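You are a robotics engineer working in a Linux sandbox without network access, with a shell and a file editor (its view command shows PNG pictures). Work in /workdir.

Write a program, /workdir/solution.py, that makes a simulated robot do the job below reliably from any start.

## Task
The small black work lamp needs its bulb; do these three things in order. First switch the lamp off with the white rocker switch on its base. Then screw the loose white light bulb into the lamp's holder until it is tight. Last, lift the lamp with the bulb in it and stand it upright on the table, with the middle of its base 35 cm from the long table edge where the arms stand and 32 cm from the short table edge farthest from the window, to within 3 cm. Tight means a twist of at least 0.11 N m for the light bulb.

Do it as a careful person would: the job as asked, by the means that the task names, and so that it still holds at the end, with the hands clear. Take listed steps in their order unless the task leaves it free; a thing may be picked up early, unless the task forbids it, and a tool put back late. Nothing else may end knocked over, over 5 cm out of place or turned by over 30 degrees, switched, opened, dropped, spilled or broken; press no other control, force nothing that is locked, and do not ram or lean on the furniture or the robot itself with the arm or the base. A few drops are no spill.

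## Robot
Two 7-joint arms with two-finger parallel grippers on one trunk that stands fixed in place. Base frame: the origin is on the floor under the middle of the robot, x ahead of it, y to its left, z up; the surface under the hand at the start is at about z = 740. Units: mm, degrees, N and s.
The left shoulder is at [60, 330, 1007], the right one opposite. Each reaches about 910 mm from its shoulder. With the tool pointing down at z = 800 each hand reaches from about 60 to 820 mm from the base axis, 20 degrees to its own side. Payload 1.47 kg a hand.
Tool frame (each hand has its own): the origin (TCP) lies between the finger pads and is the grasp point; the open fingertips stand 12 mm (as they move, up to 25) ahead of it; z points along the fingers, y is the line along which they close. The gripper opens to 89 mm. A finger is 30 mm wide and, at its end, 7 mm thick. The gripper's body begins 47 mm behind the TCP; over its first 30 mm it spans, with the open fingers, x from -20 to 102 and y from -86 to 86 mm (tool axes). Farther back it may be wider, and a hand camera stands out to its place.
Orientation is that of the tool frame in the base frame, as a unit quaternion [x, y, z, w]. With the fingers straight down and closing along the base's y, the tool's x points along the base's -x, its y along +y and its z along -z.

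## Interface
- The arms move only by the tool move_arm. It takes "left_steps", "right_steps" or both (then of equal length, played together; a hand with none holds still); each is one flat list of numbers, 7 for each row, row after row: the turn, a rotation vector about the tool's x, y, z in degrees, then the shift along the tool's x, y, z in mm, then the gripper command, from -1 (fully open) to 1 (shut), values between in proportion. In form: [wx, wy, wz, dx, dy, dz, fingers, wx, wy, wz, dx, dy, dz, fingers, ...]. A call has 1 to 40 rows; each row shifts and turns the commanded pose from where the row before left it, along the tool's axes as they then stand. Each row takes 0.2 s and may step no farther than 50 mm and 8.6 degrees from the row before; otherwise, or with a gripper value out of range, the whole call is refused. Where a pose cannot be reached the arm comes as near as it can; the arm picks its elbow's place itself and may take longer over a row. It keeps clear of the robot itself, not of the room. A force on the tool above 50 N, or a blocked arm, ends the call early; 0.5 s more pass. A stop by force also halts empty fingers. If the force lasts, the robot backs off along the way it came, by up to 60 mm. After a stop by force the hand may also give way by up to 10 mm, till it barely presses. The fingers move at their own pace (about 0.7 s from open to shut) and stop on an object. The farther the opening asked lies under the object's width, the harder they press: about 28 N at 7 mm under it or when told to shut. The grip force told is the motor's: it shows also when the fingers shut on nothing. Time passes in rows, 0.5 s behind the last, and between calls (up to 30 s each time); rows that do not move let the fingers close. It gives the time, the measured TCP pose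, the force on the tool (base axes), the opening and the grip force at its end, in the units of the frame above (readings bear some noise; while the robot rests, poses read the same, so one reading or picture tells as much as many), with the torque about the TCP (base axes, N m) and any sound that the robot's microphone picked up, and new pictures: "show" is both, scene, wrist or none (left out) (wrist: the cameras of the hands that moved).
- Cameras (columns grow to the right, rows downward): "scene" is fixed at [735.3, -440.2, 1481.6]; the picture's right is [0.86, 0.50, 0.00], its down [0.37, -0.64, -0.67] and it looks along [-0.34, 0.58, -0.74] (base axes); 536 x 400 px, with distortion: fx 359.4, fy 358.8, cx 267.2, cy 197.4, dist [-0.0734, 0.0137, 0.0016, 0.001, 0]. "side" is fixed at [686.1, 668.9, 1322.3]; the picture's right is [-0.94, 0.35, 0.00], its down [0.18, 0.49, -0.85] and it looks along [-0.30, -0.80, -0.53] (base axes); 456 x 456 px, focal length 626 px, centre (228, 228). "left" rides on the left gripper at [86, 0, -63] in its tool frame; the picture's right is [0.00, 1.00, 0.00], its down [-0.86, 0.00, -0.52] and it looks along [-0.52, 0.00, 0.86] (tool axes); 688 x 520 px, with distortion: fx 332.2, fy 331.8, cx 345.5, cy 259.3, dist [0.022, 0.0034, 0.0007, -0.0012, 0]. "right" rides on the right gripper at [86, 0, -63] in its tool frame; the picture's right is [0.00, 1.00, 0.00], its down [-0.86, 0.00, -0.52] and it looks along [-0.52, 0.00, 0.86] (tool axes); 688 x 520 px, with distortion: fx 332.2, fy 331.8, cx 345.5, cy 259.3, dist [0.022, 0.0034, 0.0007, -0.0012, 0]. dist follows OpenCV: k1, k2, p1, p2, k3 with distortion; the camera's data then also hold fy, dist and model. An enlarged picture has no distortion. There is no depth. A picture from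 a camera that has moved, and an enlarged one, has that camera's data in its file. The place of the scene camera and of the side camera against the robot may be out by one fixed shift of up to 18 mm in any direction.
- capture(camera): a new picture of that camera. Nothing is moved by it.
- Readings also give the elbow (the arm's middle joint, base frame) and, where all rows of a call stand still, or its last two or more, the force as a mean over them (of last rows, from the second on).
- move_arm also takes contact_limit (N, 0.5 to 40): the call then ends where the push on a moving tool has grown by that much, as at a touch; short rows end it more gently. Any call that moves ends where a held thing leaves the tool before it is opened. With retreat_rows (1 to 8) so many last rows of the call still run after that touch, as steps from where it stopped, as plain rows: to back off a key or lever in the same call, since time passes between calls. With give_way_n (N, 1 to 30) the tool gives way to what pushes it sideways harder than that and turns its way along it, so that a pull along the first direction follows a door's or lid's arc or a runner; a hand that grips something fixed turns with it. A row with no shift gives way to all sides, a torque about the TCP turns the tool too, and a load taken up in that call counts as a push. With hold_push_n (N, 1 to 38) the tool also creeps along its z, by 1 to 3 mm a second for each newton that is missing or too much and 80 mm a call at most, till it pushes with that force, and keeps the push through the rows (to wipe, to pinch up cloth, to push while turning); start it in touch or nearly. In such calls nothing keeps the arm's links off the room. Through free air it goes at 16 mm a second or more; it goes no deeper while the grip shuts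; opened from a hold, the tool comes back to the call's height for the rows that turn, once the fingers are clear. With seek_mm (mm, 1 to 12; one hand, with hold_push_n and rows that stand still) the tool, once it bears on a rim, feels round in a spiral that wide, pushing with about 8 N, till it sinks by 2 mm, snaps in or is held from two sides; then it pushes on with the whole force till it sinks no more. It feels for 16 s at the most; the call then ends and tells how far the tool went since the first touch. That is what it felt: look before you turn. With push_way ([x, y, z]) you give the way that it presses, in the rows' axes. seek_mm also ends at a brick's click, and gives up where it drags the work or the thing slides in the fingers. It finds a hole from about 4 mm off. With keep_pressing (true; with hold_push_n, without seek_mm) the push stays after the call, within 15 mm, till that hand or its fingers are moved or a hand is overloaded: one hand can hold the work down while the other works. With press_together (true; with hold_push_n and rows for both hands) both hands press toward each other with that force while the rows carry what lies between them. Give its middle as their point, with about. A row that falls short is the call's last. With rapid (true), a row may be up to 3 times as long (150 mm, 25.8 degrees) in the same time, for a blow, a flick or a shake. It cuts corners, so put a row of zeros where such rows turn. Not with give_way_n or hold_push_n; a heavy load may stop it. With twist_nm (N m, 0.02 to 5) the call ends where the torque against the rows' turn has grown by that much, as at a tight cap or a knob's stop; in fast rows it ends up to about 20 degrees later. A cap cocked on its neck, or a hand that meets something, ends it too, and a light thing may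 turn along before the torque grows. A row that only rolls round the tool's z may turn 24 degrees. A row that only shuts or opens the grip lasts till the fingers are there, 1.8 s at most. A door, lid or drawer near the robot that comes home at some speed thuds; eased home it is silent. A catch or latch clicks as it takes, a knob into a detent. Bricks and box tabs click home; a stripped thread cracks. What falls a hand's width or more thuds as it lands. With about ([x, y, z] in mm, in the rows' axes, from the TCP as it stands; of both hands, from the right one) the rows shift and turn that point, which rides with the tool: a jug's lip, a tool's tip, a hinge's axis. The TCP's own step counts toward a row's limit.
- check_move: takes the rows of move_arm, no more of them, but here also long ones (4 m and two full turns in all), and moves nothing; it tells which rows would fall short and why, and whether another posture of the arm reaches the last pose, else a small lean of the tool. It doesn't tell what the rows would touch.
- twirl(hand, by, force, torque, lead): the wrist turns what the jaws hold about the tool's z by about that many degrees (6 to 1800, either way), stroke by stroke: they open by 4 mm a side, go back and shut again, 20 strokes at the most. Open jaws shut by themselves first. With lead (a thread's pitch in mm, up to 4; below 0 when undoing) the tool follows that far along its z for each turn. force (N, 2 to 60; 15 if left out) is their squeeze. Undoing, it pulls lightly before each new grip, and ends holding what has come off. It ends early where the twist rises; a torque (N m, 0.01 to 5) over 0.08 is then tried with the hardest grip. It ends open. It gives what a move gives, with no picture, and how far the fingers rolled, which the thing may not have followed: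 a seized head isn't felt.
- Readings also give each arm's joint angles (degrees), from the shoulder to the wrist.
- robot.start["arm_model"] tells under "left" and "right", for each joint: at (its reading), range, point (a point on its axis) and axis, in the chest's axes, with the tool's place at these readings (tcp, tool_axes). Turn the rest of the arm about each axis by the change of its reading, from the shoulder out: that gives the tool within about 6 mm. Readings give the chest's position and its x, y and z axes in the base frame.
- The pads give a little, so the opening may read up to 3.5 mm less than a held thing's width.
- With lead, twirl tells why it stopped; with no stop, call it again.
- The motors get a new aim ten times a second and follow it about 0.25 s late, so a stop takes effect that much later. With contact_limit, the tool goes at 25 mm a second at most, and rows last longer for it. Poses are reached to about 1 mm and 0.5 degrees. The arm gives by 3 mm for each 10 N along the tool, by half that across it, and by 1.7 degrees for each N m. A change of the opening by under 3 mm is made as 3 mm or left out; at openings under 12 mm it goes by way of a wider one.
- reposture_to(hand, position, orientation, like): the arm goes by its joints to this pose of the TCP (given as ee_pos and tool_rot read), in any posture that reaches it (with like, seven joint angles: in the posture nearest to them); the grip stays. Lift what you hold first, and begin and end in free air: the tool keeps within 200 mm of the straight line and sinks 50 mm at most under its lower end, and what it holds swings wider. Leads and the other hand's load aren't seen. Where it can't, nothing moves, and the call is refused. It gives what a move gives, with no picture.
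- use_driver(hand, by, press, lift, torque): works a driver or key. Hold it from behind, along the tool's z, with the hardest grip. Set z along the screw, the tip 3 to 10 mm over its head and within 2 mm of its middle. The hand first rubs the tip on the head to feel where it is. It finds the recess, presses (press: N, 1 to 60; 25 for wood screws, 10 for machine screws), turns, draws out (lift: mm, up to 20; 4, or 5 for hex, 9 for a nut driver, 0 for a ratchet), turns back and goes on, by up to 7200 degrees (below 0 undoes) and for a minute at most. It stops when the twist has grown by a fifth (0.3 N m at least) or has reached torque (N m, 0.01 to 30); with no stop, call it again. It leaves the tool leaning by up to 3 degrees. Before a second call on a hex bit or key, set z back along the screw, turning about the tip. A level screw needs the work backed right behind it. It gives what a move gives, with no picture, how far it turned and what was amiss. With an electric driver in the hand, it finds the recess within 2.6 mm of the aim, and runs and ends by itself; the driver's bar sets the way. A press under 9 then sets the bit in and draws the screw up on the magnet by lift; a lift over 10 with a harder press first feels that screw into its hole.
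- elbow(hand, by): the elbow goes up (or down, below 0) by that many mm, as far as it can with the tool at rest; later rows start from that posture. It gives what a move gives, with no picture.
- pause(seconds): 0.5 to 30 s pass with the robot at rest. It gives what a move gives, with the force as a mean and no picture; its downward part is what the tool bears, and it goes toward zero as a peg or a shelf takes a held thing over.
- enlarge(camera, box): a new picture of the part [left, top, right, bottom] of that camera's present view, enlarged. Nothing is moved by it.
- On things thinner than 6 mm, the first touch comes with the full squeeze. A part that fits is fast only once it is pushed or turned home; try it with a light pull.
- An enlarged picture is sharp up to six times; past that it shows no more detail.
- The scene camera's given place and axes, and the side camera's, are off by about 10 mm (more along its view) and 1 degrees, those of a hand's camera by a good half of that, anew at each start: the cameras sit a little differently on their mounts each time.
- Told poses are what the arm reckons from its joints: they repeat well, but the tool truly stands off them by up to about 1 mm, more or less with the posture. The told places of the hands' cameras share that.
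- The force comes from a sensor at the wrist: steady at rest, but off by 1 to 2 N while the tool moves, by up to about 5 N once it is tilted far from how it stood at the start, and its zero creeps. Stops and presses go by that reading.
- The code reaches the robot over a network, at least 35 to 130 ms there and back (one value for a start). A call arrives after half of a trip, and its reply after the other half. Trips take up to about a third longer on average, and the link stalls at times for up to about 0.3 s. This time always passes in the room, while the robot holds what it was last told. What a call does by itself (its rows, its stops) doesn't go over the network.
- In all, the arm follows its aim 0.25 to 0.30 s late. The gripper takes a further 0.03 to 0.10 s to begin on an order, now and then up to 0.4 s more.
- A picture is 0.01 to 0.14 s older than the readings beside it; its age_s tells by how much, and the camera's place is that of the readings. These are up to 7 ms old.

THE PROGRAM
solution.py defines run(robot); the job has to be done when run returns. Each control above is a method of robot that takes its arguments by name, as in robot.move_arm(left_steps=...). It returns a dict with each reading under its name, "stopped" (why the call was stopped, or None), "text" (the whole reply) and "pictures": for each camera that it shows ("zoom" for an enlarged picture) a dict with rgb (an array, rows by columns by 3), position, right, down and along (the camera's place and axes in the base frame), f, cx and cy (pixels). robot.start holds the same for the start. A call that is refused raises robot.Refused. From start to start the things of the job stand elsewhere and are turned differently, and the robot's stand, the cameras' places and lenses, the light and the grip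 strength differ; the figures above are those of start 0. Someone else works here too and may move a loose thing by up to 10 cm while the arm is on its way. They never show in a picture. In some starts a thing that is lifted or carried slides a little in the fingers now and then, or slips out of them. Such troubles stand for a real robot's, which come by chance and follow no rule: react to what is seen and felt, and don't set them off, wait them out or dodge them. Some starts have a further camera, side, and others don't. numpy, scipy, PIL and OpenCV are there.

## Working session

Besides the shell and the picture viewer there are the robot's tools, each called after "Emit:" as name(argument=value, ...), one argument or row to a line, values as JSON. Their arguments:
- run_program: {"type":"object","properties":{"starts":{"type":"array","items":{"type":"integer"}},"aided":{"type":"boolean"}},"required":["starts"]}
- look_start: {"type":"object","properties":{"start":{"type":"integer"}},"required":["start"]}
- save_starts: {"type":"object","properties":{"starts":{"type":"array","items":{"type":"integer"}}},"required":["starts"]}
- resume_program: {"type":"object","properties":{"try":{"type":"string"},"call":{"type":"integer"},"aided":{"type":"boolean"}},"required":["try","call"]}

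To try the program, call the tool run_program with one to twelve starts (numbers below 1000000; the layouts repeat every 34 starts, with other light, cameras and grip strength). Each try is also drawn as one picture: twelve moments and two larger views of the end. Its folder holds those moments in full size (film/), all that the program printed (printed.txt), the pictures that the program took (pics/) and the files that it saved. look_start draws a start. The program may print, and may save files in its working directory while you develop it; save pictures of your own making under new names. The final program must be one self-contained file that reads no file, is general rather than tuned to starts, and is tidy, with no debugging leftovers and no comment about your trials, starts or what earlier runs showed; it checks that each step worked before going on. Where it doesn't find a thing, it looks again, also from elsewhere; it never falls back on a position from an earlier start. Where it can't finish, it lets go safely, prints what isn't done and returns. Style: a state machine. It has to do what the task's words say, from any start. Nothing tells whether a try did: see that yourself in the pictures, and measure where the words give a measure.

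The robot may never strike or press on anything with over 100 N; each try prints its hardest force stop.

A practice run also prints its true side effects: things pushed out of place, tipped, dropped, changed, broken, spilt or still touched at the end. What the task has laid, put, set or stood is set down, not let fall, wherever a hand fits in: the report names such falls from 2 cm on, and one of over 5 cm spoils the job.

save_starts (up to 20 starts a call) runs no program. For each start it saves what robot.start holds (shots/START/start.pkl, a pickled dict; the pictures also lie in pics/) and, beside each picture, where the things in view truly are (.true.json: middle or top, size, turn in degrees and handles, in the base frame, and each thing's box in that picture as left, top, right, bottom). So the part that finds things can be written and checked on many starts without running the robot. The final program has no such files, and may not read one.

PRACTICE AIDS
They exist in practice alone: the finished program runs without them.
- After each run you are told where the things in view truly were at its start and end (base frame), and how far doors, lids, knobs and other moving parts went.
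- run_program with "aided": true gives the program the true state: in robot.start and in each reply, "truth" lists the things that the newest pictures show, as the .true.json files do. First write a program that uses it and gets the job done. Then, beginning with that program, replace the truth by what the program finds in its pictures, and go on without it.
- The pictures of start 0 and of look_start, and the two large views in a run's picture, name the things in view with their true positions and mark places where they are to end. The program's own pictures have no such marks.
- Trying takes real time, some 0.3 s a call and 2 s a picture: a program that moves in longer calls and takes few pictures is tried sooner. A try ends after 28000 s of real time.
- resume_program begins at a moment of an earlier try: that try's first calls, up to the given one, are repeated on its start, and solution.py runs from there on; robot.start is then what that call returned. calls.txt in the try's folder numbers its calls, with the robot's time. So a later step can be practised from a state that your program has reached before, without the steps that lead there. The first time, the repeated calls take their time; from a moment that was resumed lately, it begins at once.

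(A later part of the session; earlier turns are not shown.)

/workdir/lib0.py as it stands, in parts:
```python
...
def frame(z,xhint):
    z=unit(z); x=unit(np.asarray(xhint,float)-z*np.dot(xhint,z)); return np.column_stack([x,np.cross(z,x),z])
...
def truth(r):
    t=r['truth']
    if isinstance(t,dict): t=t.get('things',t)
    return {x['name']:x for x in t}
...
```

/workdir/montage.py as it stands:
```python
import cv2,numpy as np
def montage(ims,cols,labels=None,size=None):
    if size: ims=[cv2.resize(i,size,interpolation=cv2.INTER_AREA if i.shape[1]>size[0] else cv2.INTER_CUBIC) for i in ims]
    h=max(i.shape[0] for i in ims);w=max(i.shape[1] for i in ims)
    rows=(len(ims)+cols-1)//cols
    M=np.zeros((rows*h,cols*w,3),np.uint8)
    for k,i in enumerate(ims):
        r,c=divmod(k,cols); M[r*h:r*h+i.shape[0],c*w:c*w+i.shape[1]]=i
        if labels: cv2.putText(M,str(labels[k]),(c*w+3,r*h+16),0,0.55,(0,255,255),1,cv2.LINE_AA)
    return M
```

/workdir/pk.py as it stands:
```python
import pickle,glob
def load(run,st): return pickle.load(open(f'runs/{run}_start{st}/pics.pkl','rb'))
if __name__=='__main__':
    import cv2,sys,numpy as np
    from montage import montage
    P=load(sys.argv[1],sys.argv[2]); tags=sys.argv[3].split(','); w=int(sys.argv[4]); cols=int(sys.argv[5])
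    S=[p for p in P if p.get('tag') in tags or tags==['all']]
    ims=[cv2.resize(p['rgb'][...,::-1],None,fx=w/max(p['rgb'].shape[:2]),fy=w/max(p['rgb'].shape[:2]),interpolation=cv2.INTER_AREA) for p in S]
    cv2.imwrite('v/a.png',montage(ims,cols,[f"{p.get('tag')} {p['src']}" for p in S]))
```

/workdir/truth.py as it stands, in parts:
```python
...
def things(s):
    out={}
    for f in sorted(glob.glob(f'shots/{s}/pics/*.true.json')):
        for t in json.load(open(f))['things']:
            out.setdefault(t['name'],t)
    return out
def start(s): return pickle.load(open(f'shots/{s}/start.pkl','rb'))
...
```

View /workdir/v/a.png

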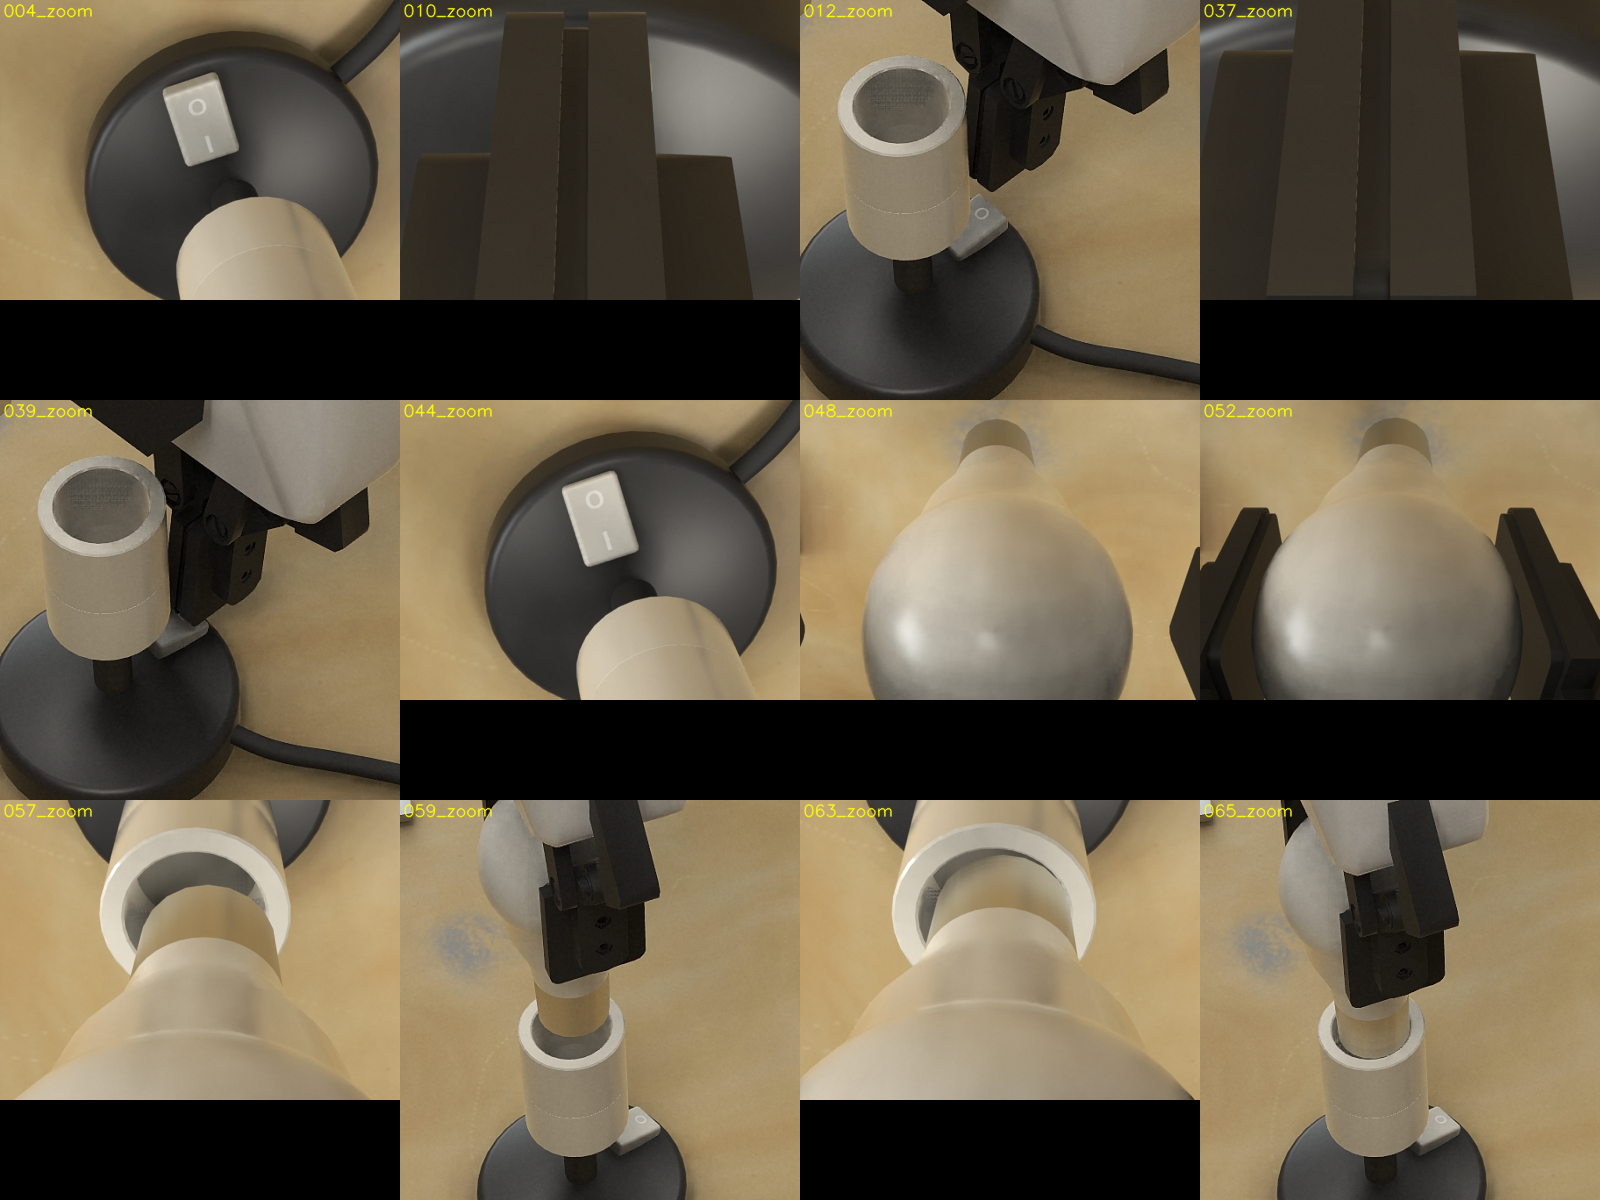

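```bash
mkdir -p /workdir/src && cd /workdir && cat > src/a_base.py <<'E'
import itertools

import cv2
import numpy as np
from scipy import ndimage
from scipy.optimize import least_squares

UP = np.array([0.0, 0.0, 1.0])
TABLE_Z = 740.0


def unit(v):
    return v / np.linalg.norm(v, axis=-1, keepdims=True)


def turn(vector):
    """Rotation matrix of a rotation vector in radians."""
    return cv2.Rodrigues(np.asarray(vector, float))[0]


def turn_vector(matrix):
    return cv2.Rodrigues(np.ascontiguousarray(matrix))[0].ravel()


def about_z(degrees):
    return turn([0.0, 0.0, np.radians(degrees)])


def heading(degrees):
    a = np.radians(degrees)
    return np.stack([np.cos(a), np.sin(a), np.zeros_like(a)], -1)


def azimuth(v):
    return np.degrees(np.arctan2(v[..., 1], v[..., 0]))


def wrap(degrees):
    return (degrees + 180.0) % 360.0 - 180.0


def ramp(x, low, high):
    return np.clip((x - low) / (high - low), 0.0, 1.0)


def on_table(xy, height=0.0):
    return np.array([xy[0], xy[1], TABLE_Z + height])


def leaning(side, lean, roll=0.0):
    """Tool axes, fingers down, the body leaning toward azimuth `side`; at roll 0 the camera is on that side."""
    return about_z(side) @ turn([0.0, np.radians(lean), 0.0]) @ np.diag([1.0, -1.0, -1.0]) @ about_z(roll)
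E
cat > src/b_view.py <<'E'


class View:
    """A hand camera's picture without distortion. `mount` is that camera's estimated error (shift, turn)."""

    def __init__(self, picture, mount):
        self.mount = mount
        self.told_eye = np.array(picture["position"], float)
        self.told_axes = unit(np.array([picture["right"], picture["down"], picture["along"]], float))
        self.f, self.centre = picture["f"], np.array([picture["cx"], picture["cy"]])
        rgb = picture["rgb"]
        if "dist" in picture:
            ideal = np.array([[self.f, 0, self.centre[0]], [0, self.f, self.centre[1]], [0, 0, 1]])
            real = ideal.copy()
            real[1, 1] = picture["fy"]
            maps = cv2.initUndistortRectifyMap(real, np.array(picture["dist"], float), None, ideal, rgb.shape[1::-1], cv2.CV_32F)
            rgb = cv2.remap(rgb, *maps, cv2.INTER_LINEAR, borderMode=cv2.BORDER_REPLICATE)
        self.size = np.array(rgb.shape[1::-1])
        red, green, blue = cv2.split(np.log(cv2.GaussianBlur(rgb.astype(np.float32), (0, 0), 0.8) + 6))
        self.light, self.blueness, self.greenness = (red + green + blue) / 3, blue - red, green - (red + blue) / 2
        wood = (self.blueness < -0.3) & (self.blueness > -0.8) & (self.greenness > 0.04) & (self.light > 4.2)
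        if wood.sum() < 500:
            wood = self.blueness <= np.percentile(self.blueness, 20)
        self.light -= np.median(self.light[wood])
        self.blueness -= np.percentile(self.blueness[wood], 40)
        self.greenness -= np.median(self.greenness[wood])

    def camera(self, mount=None):
        mount = self.mount if mount is None else mount
        return self.told_eye + mount[:3] @ self.told_axes, turn(mount[3:]) @ self.told_axes

    @property
    def eye(self):
        return self.camera()[0]

    def project(self, points, mount=None):
        eye, axes = self.camera(mount)
        local = (points - eye) @ axes.T
        return self.centre + self.f * local[..., :2] / np.maximum(local[..., 2:], 1e-3)

    def pixels(self, image, uv, outside=0.0):
        flat = np.clip(uv.reshape(-1, 2), -9, 9999).astype(np.float32)
        padded = np.concatenate([flat, np.zeros((-len(flat) % 1024, 2), np.float32)]).reshape(-1, 1024, 2)
        values = cv2.remap(image, padded, None, cv2.INTER_LINEAR, borderValue=(outside,) * 3)
        return values.reshape((-1,) + image.shape[2:])[:len(flat)].reshape(uv.shape[:-1] + image.shape[2:])

    def sample(self, image, points, outside=0.0):
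        return self.pixels(image, self.project(points), outside)

    @property
    def pale(self):
        return ramp(self.blueness, 0.10, 0.24) * ramp(self.light, -0.55, -0.3)

    @property
    def dark(self):
        return ramp(-self.light, 0.35, 0.7) * ramp(self.blueness, 0.05, 0.2)

    @property
    def ground(self):
        """Where the picture shows bare wood or carpet."""
        return (np.abs(self.blueness) < 0.19) & (np.abs(self.greenness + 0.02) < 0.07) & (self.light > -0.9)
E
cat > src/c_find.py <<'E'


GRID_X, GRID_Y = np.arange(200.0, 900.0, 4.0), np.arange(-500.0, 500.0, 4.0)
GRID = np.stack(np.meshgrid(GRID_X, GRID_Y, [TABLE_Z], indexing="ij"), -1)[:, :, 0]


def lamp_likeness(view, feet):
    """How much the picture looks as if the lamp stood at each of `feet`."""
    near = unit((view.eye - feet) * [1, 1, 0])
    side = np.cross(UP, near)

    def mean(image, spots):
        return np.mean([view.sample(image, feet + a * near + b * side + c * UP) for a, b, c in spots], axis=0)

    arc = np.radians([-100, -65, -30, 0, 30, 65, 100])
    dark, pale = view.dark, view.pale
    base = mean(dark, [(31 * np.cos(a), 31 * np.sin(a), 13) for a in arc])
    around = mean(dark, [(47 * np.cos(a), 47 * np.sin(a), 0) for a in arc])
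    holder = mean(pale, [(0, -15, 101), (0, 15, 101), (15, 0, 101), (-15, 0, 101), (18, 0, 90), (18, 0, 75), (18, 0, 60)])
    beside = mean(pale, [(0, s * 26, h) for s in (-1, 1) for h in (65, 85, 101)])
    return np.sqrt(np.clip(base - around, 0, 1) * np.clip(holder - beside, 0, 1))


def globe_likeness(view, centres):
    """How much the picture looks as if the bulb's globe were at each of `centres`."""
    sight = unit(centres - view.eye)
    a = unit(np.cross(sight, [0.6, 0.8, 0.0]))
    b = np.cross(sight, a)
    pale = view.pale * ramp(view.light, -0.3, -0.05)

    def ring(radius, count):
        angles = np.arange(count) * 2 * np.pi / count
        return np.array([view.sample(pale, centres + radius * (np.cos(t) * a + np.sin(t) * b)) for t in angles])

    rim = ring(21, 12)
    return np.clip(rim - ring(33, 12), 0, 1).mean(0) * ring(11, 6).mean(0)


def best_place(maps):
    """The grid cell on which most pictures agree, each allowed a small camera error, and its mean likeness."""
    spread = np.sort([ndimage.maximum_filter(m, 5) for m in maps], axis=0)[::-1]
    agreed = spread[:max(2, (2 * len(maps) + 2) // 3)].mean(0)
    cell = np.unravel_index(np.argmax(agreed + 0.3 * ndimage.gaussian_filter(np.mean(maps, 0), 1.5)), agreed.shape)
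    return GRID[cell], agreed[cell]
E
cat src/a_base.py src/b_view.py src/c_find.py > S.py; cat > t3.py <<'E'
import pk,cv2,numpy as np,truth,time
from S import *
np.set_printoptions(precision=2,suppress=True,linewidth=200)
def second(maps,p):
    far=np.linalg.norm(GRID-p,axis=-1)>50
    return best_place([m*far for m in maps])
def test(name,pics,T):
    V=[View(p,np.zeros(6)) for p in pics]; t=time.time()
    L=np.array(T['work lamp']['centre']);B=np.array(T['light bulb']['centre'])
    ml=[lamp_likeness(v,GRID) for v in V]; mb=[globe_likeness(v,GRID+77*UP) for v in V]; m2=[globe_likeness(v,GRID+27*UP) for v in V]
    p,s=best_place(ml); q,u=best_place(mb)
    print(name,'L',(p-L)[:2],'%.2f %.2f'%(s,second(ml,p)[1]),' B',(q-B)[:2],'%.2f %.2f lying %.2f'%(u,second(mb,q)[1],best_place(m2)[1]),'t%.1f'%(time.time()-t))
for st in range(0,34,2):
    d=truth.start(st)['pictures']; test(st,[d['left'],d['right']],truth.things(st))
for st in (2,5,8,13,23,27):
    test(st,[p for p in pk.load('012',st) if p['tag'] in('far','start') and p['src'] in('left','right')],truth.things(st))
E
python t3.py
```

```text
0 L [  0. -10.] 0.83 0.38  B [ -2. -10.] 0.97 0.58 lying 0.53 t0.4
2 L [-11.  -4.] 0.61 0.42  B [-8. -6.] 0.64 0.54 lying 0.50 t0.4
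4 L [-3.  1.] 0.83 0.41  B [4. 0.] 0.92 0.39 lying 0.46 t0.4
6 L [-5. -5.] 0.83 0.43  B [-2. -2.] 0.95 0.40 lying 0.49 t0.4
8 L [-10.  -4.] 0.84 0.38  B [-4. -4.] 0.87 0.59 lying 0.46 t0.4
10 L [-3. -7.] 0.82 0.48  B [ 0. -8.] 0.96 0.54 lying 0.42 t0.4
12 L [-4. 10.] 0.53 0.43  B [-2. 10.] 0.94 0.38 lying 0.48 t0.4
14 L [-7. -3.] 0.88 0.38  B [ 0. -4.] 0.95 0.62 lying 0.45 t0.4
16 L [-1. -4.] 0.88 0.35  B [6. 0.] 0.95 0.43 lying 0.55 t0.4
18 L [-7.  0.] 0.76 0.35  B [ 64. 312.] 0.55 0.48 lying 0.42 t0.4
20 L [-7.  1.] 0.80 0.41  B [-4. -4.] 0.69 0.38 lying 0.47 t0.4
22 L [-2.  2.] 0.90 0.43  B [2. 4.] 0.98 0.68 lying 0.46 t0.4
24 L [-6. -5.] 0.85 0.47  B [ 0. -2.] 0.97 0.53 lying 0.46 t0.4
26 L [6. 4.] 0.50 0.35  B [0. 8.] 0.63 0.54 lying 0.53 t0.4
28 L [6. 3.] 0.47 0.42  B [8. 4.] 0.64 0.50 lying 0.55 t0.4
30 L [ 3. -4.] 0.79 0.39  B [ 2. -6.] 0.95 0.49 lying 0.48 t0.5
32 L [-6. -1.] 0.47 0.36  B [-2. -2.] 0.96 0.35 lying 0.50 t0.4
2 L [-11.   0.] 0.72 0.41  B [-8. -6.] 0.92 0.71 lying 0.58 t0.7
5 L [-6. -3.] 0.93 0.40  B [-4. -4.] 0.97 0.71 lying 0.48 t1.0
8 L [-10.  -8.] 0.87 0.40  B [-4. -4.] 0.90 0.70 lying 0.61 t1.0
13 L [-2. -4.] 0.80 0.44  B [ 0. -8.] 0.93 0.57 lying 0.58 t0.8
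23 L [-4. -5.] 0.85 0.41  B [-2. -4.] 0.91 0.53 lying 0.60 t0.7
27 L [ 0. -3.] 0.86 0.38  B [ 4. -6.] 0.93 0.65 lying 0.59 t0.7
```

```bash
cd /workdir && cat > src/d_fit.py <<'E'


class Shape:
    """A solid of revolution: its outline (height, radius), its crisp circles, and a globe round the origin."""

    def __init__(self, outline, circles, flanks, globe=0.0):
        self.heights, self.radii = np.array(outline, float).T
        self.circles, self.flanks, self.globe = circles, flanks, globe

    def radius(self, height):
        return np.interp(height, self.heights, self.radii, left=-1, right=-1)

    def hides(self, points, eye):
        ray = points[..., None, :] + np.arange(2.0, 130.0, 2.0)[:, None] * unit(eye - points)[..., None, :]
        inside = np.hypot(ray[..., 0], ray[..., 1]) < self.radius(ray[..., 2]) - 0.7
        return (inside | (np.linalg.norm(ray, axis=-1) < self.globe - 0.7)).any(-1)

    def contour(self, eye):
        """Points and tangents of the edges that are seen from `eye`, all in the solid's own frame."""
        points, tangents = [], []
        for height, radius in self.circles:
            out = heading(np.linspace(0, 360, int(20 + radius), endpoint=False))
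            points.append(radius * out + height * UP)
            tangents.append(np.cross(UP, out))
        for low, high in self.flanks:
            height = np.arange(low, high, 2.5)
            radius = self.radius(height)
            slope = self.radius(height + 0.5) - self.radius(height - 0.5)
            cosine = (radius + slope * (eye[2] - height)) / np.hypot(*eye[:2])
            seen = np.abs(cosine) < 1
            for sign in (-1, 1):
                out = heading(azimuth(eye) + sign * np.degrees(np.arccos(cosine[seen])))
                points.append(radius[seen, None] * out + height[seen, None] * UP)
                tangents.append(unit(slope[seen, None] * out + UP))
        if self.globe:
            sight, share = unit(eye), self.globe / np.linalg.norm(eye)
            a = unit(np.cross(sight, [0.6, 0.8, 0.0]))
            out = heading(np.arange(0, 360, 6.0)) @ np.array([a, np.cross(sight, a), sight])
            rim = self.globe * (share * sight + np.sqrt(1 - share ** 2) * out)
            free = (rim[:, 2] > self.heights[-1]) & ~self.hides(rim, 2 * rim - eye)
            points.append(rim[free])
            tangents.append(np.cross(sight, out[free]))
        points, tangents = np.concatenate(points), np.concatenate(tangents)
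        seen = ~self.hides(points, eye)
        return points[seen], tangents[seen]


LAMP = Shape([(0, 38.5), (12, 38.5), (16, 5), (52.9, 5), (53, 17.6), (101, 18.1)],
             circles=[(101, 18.1), (101, 13.3), (53, 17.6), (0.5, 38.5), (12, 38.5)], flanks=[(56, 99)])
BULB = Shape([(-77, 11.7), (-55, 11.7), (-35, 18), (-15, 22.4)], circles=[], flanks=[], globe=27.0)


class Fit:
    """A shape laid onto the edges of one picture, beginning at a guessed pose."""

    def __init__(self, view, shape, origin, axes, search, tilt=1.0):
        self.view, self.shape, self.origin, self.axes = view, shape, origin, axes
        self.scale = view.f / np.linalg.norm(origin - view.eye)
        blurred = cv2.GaussianBlur(np.dstack([view.light, 1.5 * view.blueness]), (0, 0), max(0.25 * self.scale, 0.5))
        self.slopes = [cv2.Sobel(blurred, cv2.CV_32F, *order) * self.scale / 8 for order in ((1, 0), (0, 1))]
        self.slide(search)
        guess = self.origin, self.axes
        for reach in (3.0, 2.0, 1.2, 1.0):
            self.snap(reach)
            self.settle(guess, tilt)
        self.support = np.sum(np.abs(self.misses(self.origin, self.axes)) < 0.5) / self.count

    def trace(self):
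        points, tangents = self.shape.contour((self.view.eye - self.origin) @ self.axes)
        uv = self.view.project(self.origin + points @ self.axes.T)
        along = unit(self.view.project(self.origin + (points + 0.1 * tangents) @ self.axes.T) - uv)
        return points, uv, along[:, ::-1] * [1, -1]

    def strength(self, uv, normals):
        across = sum(self.view.pixels(self.slopes[k], uv) * normals[..., k, None] for k in (0, 1))
        return np.linalg.norm(across, axis=-1)

    def slide(self, search):
        steps = np.arange(-search, search + 0.1, 0.6)
        shifts = np.stack(np.meshgrid(steps, steps), -1).reshape(-1, 1, 2)
        eye, axes = self.view.camera()
        best, start = -1.0, self.origin
        for depth in (0.96, 0.98, 1.0, 1.02, 1.04):
            self.origin = base = eye + depth * (start - eye)
            _, uv, normals = self.trace()
            score = np.tanh(self.strength(uv + shifts * self.scale, normals) / 0.15).mean(1)
            if score.max() > best:
                best = score.max()
                found = base + shifts[score.argmax(), 0] @ axes[:2] * self.scale * ((base - eye) @ axes[2]) / self.view.f
        self.origin = found

    def snap(self, reach):
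        points, uv, normals = self.trace()
        offsets = np.arange(-reach, reach + 0.01, 0.1)
        line = uv[:, None] + self.scale * offsets[:, None] * normals[:, None]
        strength = self.strength(line, normals[:, None])
        peak = np.argmax(strength * np.exp(-(offsets / reach) ** 2), axis=1)
        rows = np.arange(len(uv))
        for _ in range(4):
            around = np.clip(peak[:, None] + [-1, 0, 1], 0, len(offsets) - 1)
            peak = around[rows, strength[rows[:, None], around].argmax(1)]
        good = (strength[rows, peak] > 0.05) & (peak > 0) & (peak < len(offsets) - 1)
        self.count = max(len(uv), 1)
        self.points, self.normals, self.edges = points[good], normals[good], line[rows, peak][good]

    def misses(self, origin, axes, mount=None):
        """How far, in mm, the edges found lie from the shape at that pose."""
        uv = self.view.project(origin + self.points @ axes.T, mount)
        return np.sum((uv - self.edges) * self.normals, axis=1) / self.scale

    def settle(self, guess, tilt):
        def pose(x):
            return self.origin + x[:3], turn(np.radians(x[3:])) @ self.axes

        def residuals(x):
            origin, axes = pose(x)
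            drift = np.degrees(turn_vector(axes @ guess[1].T))
            return np.r_[soften(self.misses(origin, axes) / 0.3), (origin - guess[0]) / 5, drift / tilt]

        self.origin, self.axes = pose(least_squares(residuals, np.zeros(6), max_nfev=15).x)


def soften(r):
    """Residuals whose squares give outliers little weight."""
    return np.sign(r) * np.sqrt(np.log1p(r * r))
E
cat src/a_base.py src/b_view.py src/c_find.py src/d_fit.py > S.py; cat > viz.py <<'E'
import cv2,numpy as np
def draw(p,F,w=400,extra=None):
    im=np.ascontiguousarray(p['rgb'][...,::-1]).copy()
    _,uv,_=F.trace()
    for u in uv: cv2.circle(im,(int(u[0]*8),int(u[1]*8)),14,(0,0,255),-1,cv2.LINE_AA,3)
    for u in F.edges: cv2.circle(im,(int(u[0]*8),int(u[1]*8)),10,(0,255,0),-1,cv2.LINE_AA,3)
    return cv2.resize(im,None,fx=w/im.shape[1],fy=w/im.shape[1],interpolation=cv2.INTER_AREA)
E
cat > t4.py <<'E'
import pk,cv2,numpy as np,truth,time,viz,pickle
from S import *
from montage import montage
np.set_printoptions(precision=2,suppress=True,linewidth=200)
ims=[];ALL={}
for st in (2,5,8,13,23,27):
    T=truth.things(st);L=on_table(T['work lamp']['centre']);B=on_table(T['light bulb']['centre'],77)
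    fits=[];t=time.time()
    for p in pk.load('012',st):
        if p['tag'] in('lamp','bulb'):
            v=View(p,np.zeros(6)); lamp=p['tag']=='lamp'
            F=Fit(v,LAMP if lamp else BULB,L if lamp else B,np.eye(3),15); fits.append((F,lamp)); ims.append(viz.draw(p,F,560))
            print(st,p['tag'],F.origin-(L if lamp else B),np.degrees(turn_vector(F.axes)),'%.2f'%F.support,F.count)
    print(time.time()-t); ALL[st]=(fits,L,B)
pickle.dump(ALL,open('v/fits.pkl','wb'))
cv2.imwrite('v/a.png',montage([ims[i] for i in(0,7,11,15,3,19)],3))
E
python t4.py
```

```text
2 lamp [-5.15 -0.42 -4.23] [ 0.57 -0.23 -0.  ] 0.82 203
2 lamp [-4.61  2.63 -2.82] [ 0.27 -0.48  0.  ] 0.81 201
2 lamp [-0.17  4.98 -3.09] [-0.11 -0.74 -0.  ] 0.78 203
2 bulb [-3.24  2.58 -4.8 ] [0. 0. 0.] 1.00 49
2 bulb [-4.29  0.56 -5.1 ] [0. 0. 0.] 1.00 47
1.0143811702728271
5 lamp [1.15 0.67 4.26] [-0.14 -0.62  0.  ] 0.74 202
5 lamp [1.93 0.1  3.43] [-0.36 -0.62 -0.  ] 0.80 201
5 lamp [ 1.23 -1.27  3.35] [-0.69 -0.37  0.  ] 0.80 203
5 bulb [2.88 0.39 2.35] [0. 0. 0.] 1.00 48
5 bulb [2.38 0.53 2.55] [0. 0. 0.] 1.00 48
0.9577064514160156
8 lamp [-0.71 -1.99  0.28] [ 0.3  -0.78  0.  ] 0.76 203
8 lamp [-2.06 -1.01  0.18] [-0.27 -0.45  0.  ] 0.79 201
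8 lamp [-2.09  0.17 -0.22] [-0.63 -0.23  0.  ] 0.84 203
8 bulb [-0.94 -0.85 -0.94] [0. 0. 0.] 1.00 49
8 bulb [-0.36 -0.98 -0.59] [0. 0. 0.] 1.00 46
0.9777622222900391
13 lamp [-4.97 -6.6  13.11] [ 0.02 -0.76 -0.  ] 0.79 204
13 lamp [-6.12 -2.12 14.59] [-0.45 -0.44  0.  ] 0.75 201
13 lamp [-6.54 -2.07 14.8 ] [-0.52 -0.47  0.  ] 0.76 201
13 bulb [-5.6  -1.68 13.62] [0. 0. 0.] 0.98 48
13 bulb [-6.35 -5.41 13.02] [0. 0. 0.] 1.00 45
1.0530152320861816
23 lamp [-1.74 -2.83 14.65] [ 0.49 -1.08  0.  ] 0.74 204
23 lamp [-1.22 -2.63 14.99] [-0.35 -1.14  0.  ] 0.77 201
23 lamp [-2.74 -2.77 14.28] [-0.88 -0.92 -0.01] 0.76 204
23 bulb [-0.44 -2.69 13.92] [0. 0. 0.] 1.00 48
23 bulb [-3.15 -3.41 14.27] [0. 0. 0.] 1.00 45
0.9544558525085449
27 lamp [ 7.34  1.14 -2.45] [-0.21 -1.14  0.  ] 0.77 203
27 lamp [ 6.07 -4.01 -2.86] [-0.81 -0.57  0.  ] 0.81 201
27 lamp [ 2.27 -7.43 -2.26] [-1.04  0.12 -0.  ] 0.81 203
27 bulb [ 6.87 -2.99 -4.13] [0. 0. 0.] 1.00 48
27 bulb [ 8.    1.76 -2.79] [0. 0. 0.] 1.00 46
0.933478832244873
```

View /workdir/v/a.png

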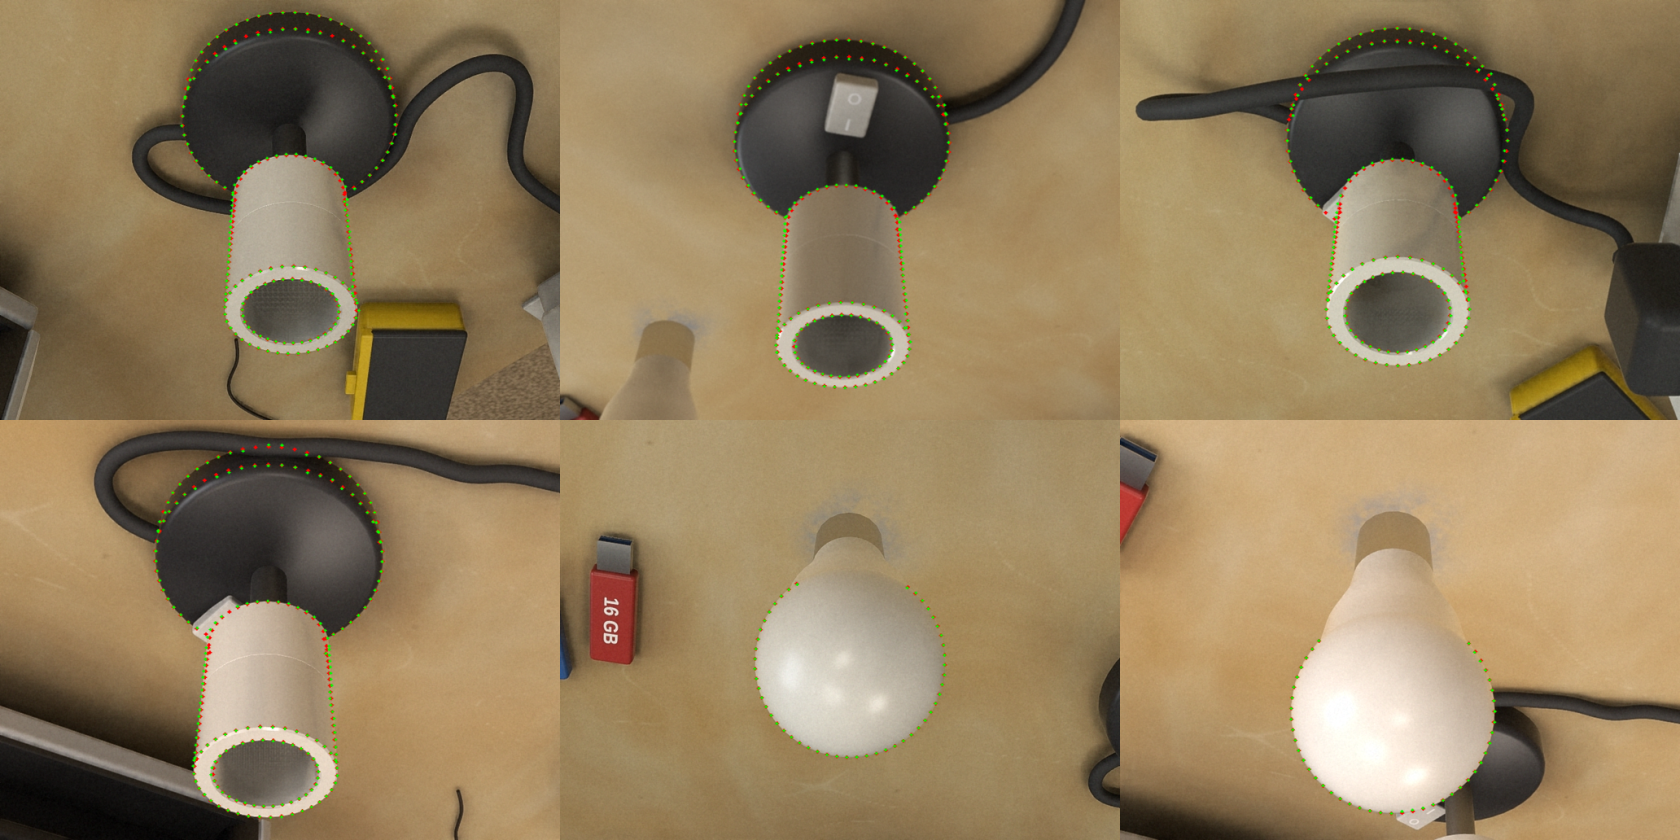

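```bash
cd /workdir && cat > t5.py <<'E'
import pickle,numpy as np
from S import *
np.set_printoptions(precision=2,suppress=True,linewidth=200)
ALL=pickle.load(open('v/fits.pkl','rb'))
C=LAMP.circles
def label(P):
    r=np.hypot(P[:,0],P[:,1]); lab=np.full(len(P),len(C))
    for i,(h,rr) in enumerate(C): lab[(abs(P[:,2]-h)<1e-6)&(abs(r-rr)<1e-6)]=i
    return lab
sts=list(ALL)
def res(x,show=False):
    d=x[:16]; out=[d/2, [d[0]*10]]
    for k,st in enumerate(sts):
        y=x[16+10*k:26+10*k]; m=np.r_[y[:3],np.radians(y[3:6])]; fits,L,B=ALL[st]
        out+=[y[:3]/[4,4,10],y[3:6]/0.5,y[6:]/0.6]
        for F,lamp in fits:
            P0=F.points; P=P0.copy()
            if lamp:
                lab=label(P); r=np.hypot(P[:,0],P[:,1])
                dr=d[2*lab+1]; dh=d[2*lab]; fl=lab==len(C); dr=np.where(fl,d[11]+d[10]*(P[:,2]-77)/24,dr); dh=np.where(fl,0,dh)
                P[:,:2]*=((r+dr)/r)[:,None]; P[:,2]+=dh; o=L+[*y[6:8],0]
            else: P*=1+d[12]/27; o=B+[*y[8:10],d[13]]
            F.points=P; e=F.misses(o,F.axes if not lamp else np.eye(3),m); F.points=P0
            if show and lamp: print(st,[ '%.2f'%np.median(np.abs(e[lab==i])) for i in range(6)])
            out.append(soften(e/0.25)*0.3)
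    return np.concatenate(out)
x=np.zeros(16+10*len(sts))
import S
s0=S.soften; soften=lambda r:r*0.3
x=least_squares(res,x,max_nfev=6).x; soften=s0
x=least_squares(res,x,max_nfev=25).x
print(x[:16].reshape(-1,2),C); print(x[16:].reshape(-1,10)); res(x,True)
pickle.dump({st:np.r_[x[16+10*k:19+10*k],np.radians(x[19+10*k:22+10*k]),x[22+10*k:26+10*k]] for k,st in enumerate(sts)},open('v/mounts.pkl','wb'))
E
python t5.py
```

```text
[[ 0.01  0.3 ]
 [-0.04  0.22]
 [ 0.48  0.79]
 [ 0.49  0.01]
 [ 0.74 -0.03]
 [-0.32  0.47]
 [-0.12  1.14]
 [-0.    0.  ]] [(101, 18.1), (101, 13.3), (53, 17.6), (0.5, 38.5), (12, 38.5)]
[[-1.79  5.51 -1.46  0.12  0.5  -0.2   0.33 -1.36 -0.18 -1.01]
 [-2.25 -3.49  0.24  0.07 -0.46  0.04 -0.38  0.11 -0.38 -0.05]
 [-0.22  1.66  0.03  0.05 -0.25 -0.2  -0.11  0.05 -0.23 -0.07]
 [ 1.38 -2.51 14.44  0.05 -0.38  0.01  0.8  -0.27  0.15  0.27]
 [ 1.1  -6.35 10.59 -0.46 -0.24  0.17 -1.79 -0.48 -1.17 -0.42]
 [ 0.58 -3.35 -7.39  0.11 -0.56 -0.66 -0.23 -0.32 -0.04 -0.4 ]]
2 ['0.09', '0.09', '0.08', '0.08', '0.17', '0.17']
2 ['0.10', '0.11', '0.13', '0.29', '0.17', '0.13']
2 ['0.15', '0.16', '0.18', '0.23', '0.17', '0.14']
5 ['0.08', '0.11', '0.08', '0.10', '0.20', '0.16']
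5 ['0.05', '0.08', '0.09', '0.06', '0.15', '0.14']
5 ['0.10', '0.09', '0.07', '0.10', '0.19', '0.09']
8 ['0.10', '0.06', '0.07', '0.06', '0.17', '0.09']
8 ['0.13', '0.07', '0.05', '0.18', '0.20', '0.13']
8 ['0.06', '0.09', '0.11', '0.13', '0.18', '0.13']
13 ['0.13', '0.12', '0.10', '0.18', '0.18', '0.13']
13 ['0.17', '0.11', '0.10', '0.14', '0.19', '0.26']
13 ['0.09', '0.11', '0.08', '0.11', '0.15', '0.11']
23 ['0.10', '0.08', '0.13', '0.17', '0.18', '0.11']
23 ['0.23', '0.20', '0.15', '0.12', '0.16', '0.28']
23 ['0.11', '0.18', '0.17', '0.43', '0.37', '0.25']
27 ['0.18', '0.18', '0.13', '0.07', '0.19', '0.15']
27 ['0.16', '0.14', '0.15', '0.19', '0.12', '0.08']
27 ['0.10', '0.05', '0.09', '0.16', '0.16', '0.08']
```

```bash
cd /workdir && python - <<'E'
import re
s=open('src/d_fit.py').read()
a=s.index('LAMP = Shape');b=s.index('class Fit')
s=s[:a]+'''LAMP = Shape([(0, 38.5), (13, 38.5), (16, 5), (53.4, 5), (53.5, 18.3), (101, 18.3)],
             circles=[(101, 18.35), (101, 13.5), (53.5, 18.3), (1, 38.5), (12.7, 38.5)], flanks=[(56, 99)])
BULB = Shape([(-78, 12.2), (-56, 12.2), (-48, 14.5), (-38, 18), (-28, 20.2), (-15, 22.4)],
             circles=[(-56, 12.2), (-76, 12.2)], flanks=[(-74, -57), (-54, -18)], globe=26.9)


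'''+s[b:]
open('src/d_fit.py','w').write(s)
E
cat src/a_base.py src/b_view.py src/c_find.py src/d_fit.py > S.py; cat > t6.py <<'E'
import pk,cv2,numpy as np,truth,time,viz,pickle
from S import *
from montage import montage
M=pickle.load(open('v/mounts.pkl','rb'))
ims=[]
for st in (8,13,27):
    T=truth.things(st);B=on_table(T['light bulb']['centre'],78.1)+[*M[st][8:10],0]
    p=[p for p in pk.load('012',st) if p['tag']=='bulb'][1]
    v=View(p,M[st][:6]); F=Fit.__new__(Fit);F.view,F.shape,F.origin,F.axes,F.edges=v,BULB,B,np.eye(3),[]
    im=p['rgb'][...,::-1]; im=cv2.resize(im,None,fx=2,fy=2,interpolation=cv2.INTER_CUBIC); im=np.clip((im.astype(float)-im.mean())*2+128,0,255).astype(np.uint8)
    for u in F.trace()[1]: cv2.circle(im,(int((2*u[0]+.5)*8),int((2*u[1]+.5)*8)),12,(0,0,255),-1,cv2.LINE_AA,3)
    ims.append(im[150:950,420:960])
cv2.imwrite('v/a.png',montage(ims,3))
E
python t6.py; ls runs/003_start0/pics | head -40
```

```text
000_left.json
000_left.png
000_right.json
000_right.png
000_scene.json
000_scene.png
000_side.json
000_side.png
003_right.json
003_right.png
004_zoom.json
004_zoom.png
006_right.json
006_right.png
007_zoom.json
007_zoom.png
014_right.json
014_right.png
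015_zoom.json
015_zoom.png
016_side.json
016_side.png
```

View /workdir/v/a.png

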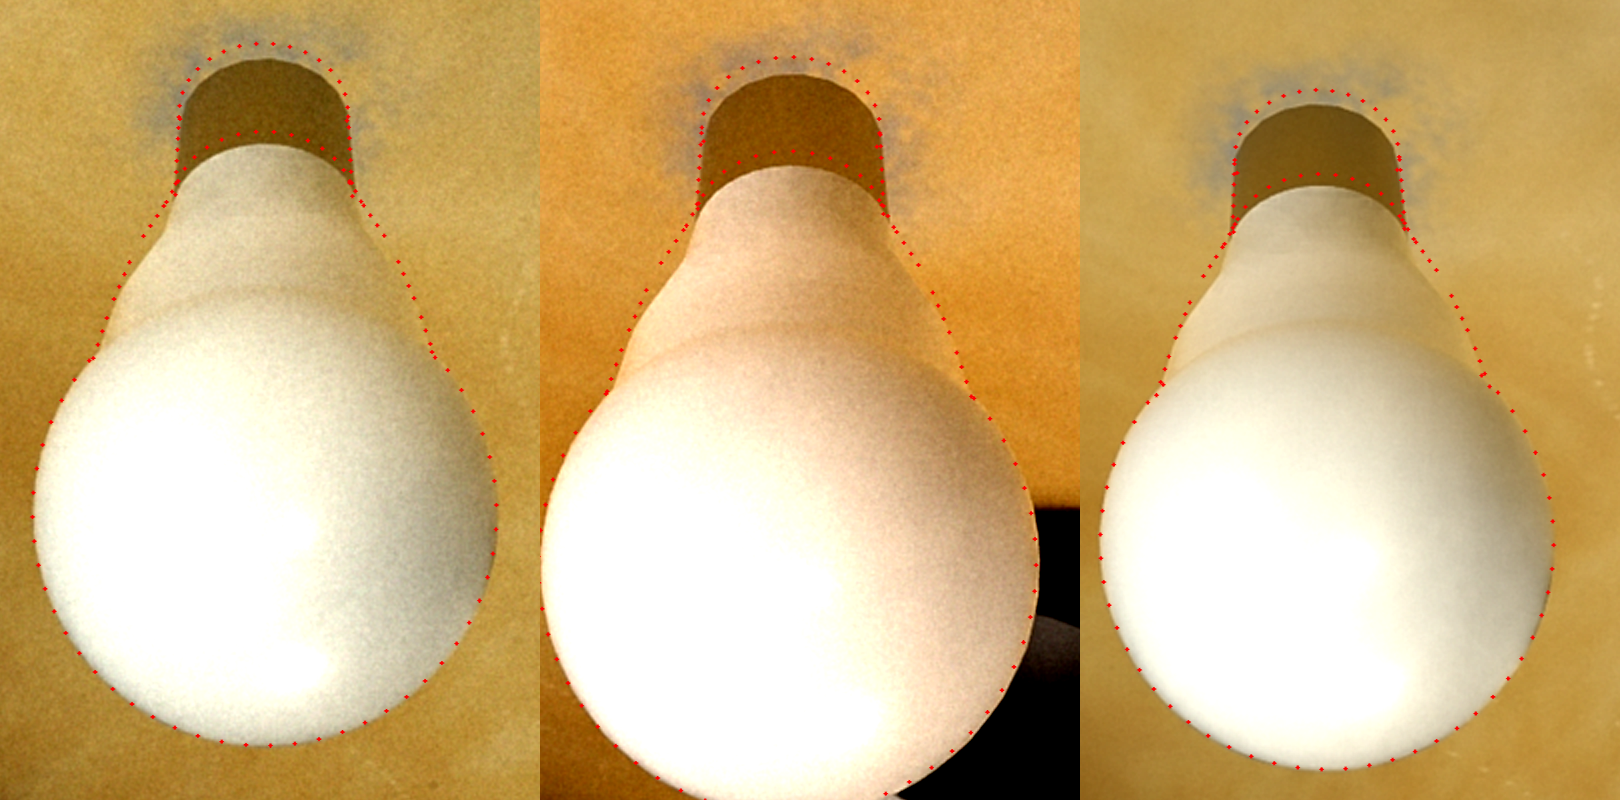

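```bash
cd /workdir && python - <<'E'
s=open('src/d_fit.py').read()
a=s.index('BULB = Shape');b=s.index('class Fit')
s=s[:a]+'''BULB = Shape([(-78, 12.0), (-53.3, 12.0), (-45, 13.2), (-35, 17.5), (-27, 19.8), (-15, 22.0)],
             circles=[(-53.3, 12.0), (-72.8, 12.0)], flanks=[(-71, -54), (-52, -18)], globe=26.9)


'''+s[b:]
open('src/d_fit.py','w').write(s)
E
cat src/a_base.py src/b_view.py src/c_find.py src/d_fit.py > S.py; sed -i "s/\[\*M\|XX/&/; s/centre'\],77)/centre'],77.7)/" t4.py; python t4.py | grep bulb; cat > t5.py <<'E'
import pickle,numpy as np
from S import *
np.set_printoptions(precision=2,suppress=True,linewidth=200)
ALL=pickle.load(open('v/fits.pkl','rb'))
sts=list(ALL); K=np.array([-72,-54,-49,-44,-39,-34,-29,-24,-19.])
def res(x,show=False):
    d=x[:16]; out=[d/2]
    for k,st in enumerate(sts):
        y=x[16+10*k:26+10*k]; m=np.r_[y[:3],np.radians(y[3:6])]; fits,L,B=ALL[st]
        out+=[y[:3]/[4,4,10],y[3:6]/0.5,y[6:]/0.6]
        for F,lamp in fits:
            P0=F.points; P=P0.copy()
            if lamp: o=L+[*y[6:8],0]
            else:
                r=np.hypot(P[:,0],P[:,1]); g=P[:,2]>-15; c1=abs(P[:,2]+53.3)<1e-6; c2=abs(P[:,2]+72.8)<1e-6
                dr=np.interp(P[:,2],K,d[:9]); P[~g,:2]*=((r+dr)/r)[~g,None]; P[c1,2]+=d[9];P[c2,2]+=d[10]
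                P[g]*=1+d[12]/27; o=B+[*y[8:10],d[13]]
            F.points=P; e=F.misses(o,F.axes*0+np.eye(3),m); F.points=P0
            out.append(soften(e/0.25)*0.3)
    return np.concatenate(out)
x=np.zeros(16+10*len(sts))
import S
s0=S.soften; soften=lambda r:r*0.3
x=least_squares(res,x,max_nfev=6).x; soften=s0
x=least_squares(res,x,max_nfev=25).x
print(K,BULB.radius(K)+x[:9],x[9:16]); print(x[16:].reshape(-1,10))
pickle.dump({st:np.r_[x[16+10*k:19+10*k],np.radians(x[19+10*k:22+10*k]),x[22+10*k:26+10*k]] for k,st in enumerate(sts)},open('v/mounts.pkl','wb'))
E
python t5.py
```

```text
2 bulb [-4.01  2.53 -4.57] [0.22 0.45 0.  ] 0.90 112
2 bulb [-5.14 -0.2  -4.91] [-0.04  0.34 -0.  ] 0.85 125
5 bulb [1.97 0.38 2.65] [-0.34  0.24  0.  ] 0.88 120
5 bulb [1.45 0.47 2.82] [-0.34  0.11 -0.  ] 0.86 120
8 bulb [-1.74 -0.84 -0.68] [-0.29  0.25 -0.  ] 0.87 116
8 bulb [-1.27 -1.73 -0.41] [-0.19 -0.16 -0.  ] 0.92 123
13 bulb [-6.45 -1.51 13.84] [-0.21  0.3  -0.  ] 0.84 120
13 bulb [-7.38 -5.86 13.09] [-0.2  -0.39 -0.  ] 0.92 124
23 bulb [-1.34 -2.53 14.16] [-0.09 -0.2   0.  ] 0.86 120
23 bulb [-4.15 -3.88 14.3 ] [ 0.3  -0.72  0.  ] 0.91 124
27 bulb [ 5.89 -3.   -3.77] [-0.81  0.35  0.  ] 0.87 120
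27 bulb [ 6.86  1.   -2.42] [-0.82 -0.46 -0.  ] 0.90 124
[-72. -54. -49. -44. -39. -34. -29. -24. -19.] [11.99 12.58 13.36 13.84 16.07 18.14 19.86 20.6  21.69] [ 0.19  0.12  0.   -0.06  0.63  0.    0.  ]
[[-1.98  5.72 -1.4   0.07  0.46 -0.17  0.3  -1.38 -0.29 -1.12]
 [-2.31 -3.22  0.47  0.02 -0.48  0.09 -0.36  0.16 -0.51 -0.04]
 [-0.35  1.84  0.12  0.01 -0.28 -0.17 -0.13  0.03 -0.34 -0.07]
 [ 1.1  -2.32 14.46 -0.02 -0.43  0.11  0.71 -0.32 -0.02  0.27]
 [ 1.03 -5.99 10.95 -0.52 -0.24  0.17 -1.71 -0.57 -1.41 -0.51]
 [ 0.65 -3.12 -7.22  0.07 -0.55 -0.69 -0.19 -0.28 -0.15 -0.43]]
```

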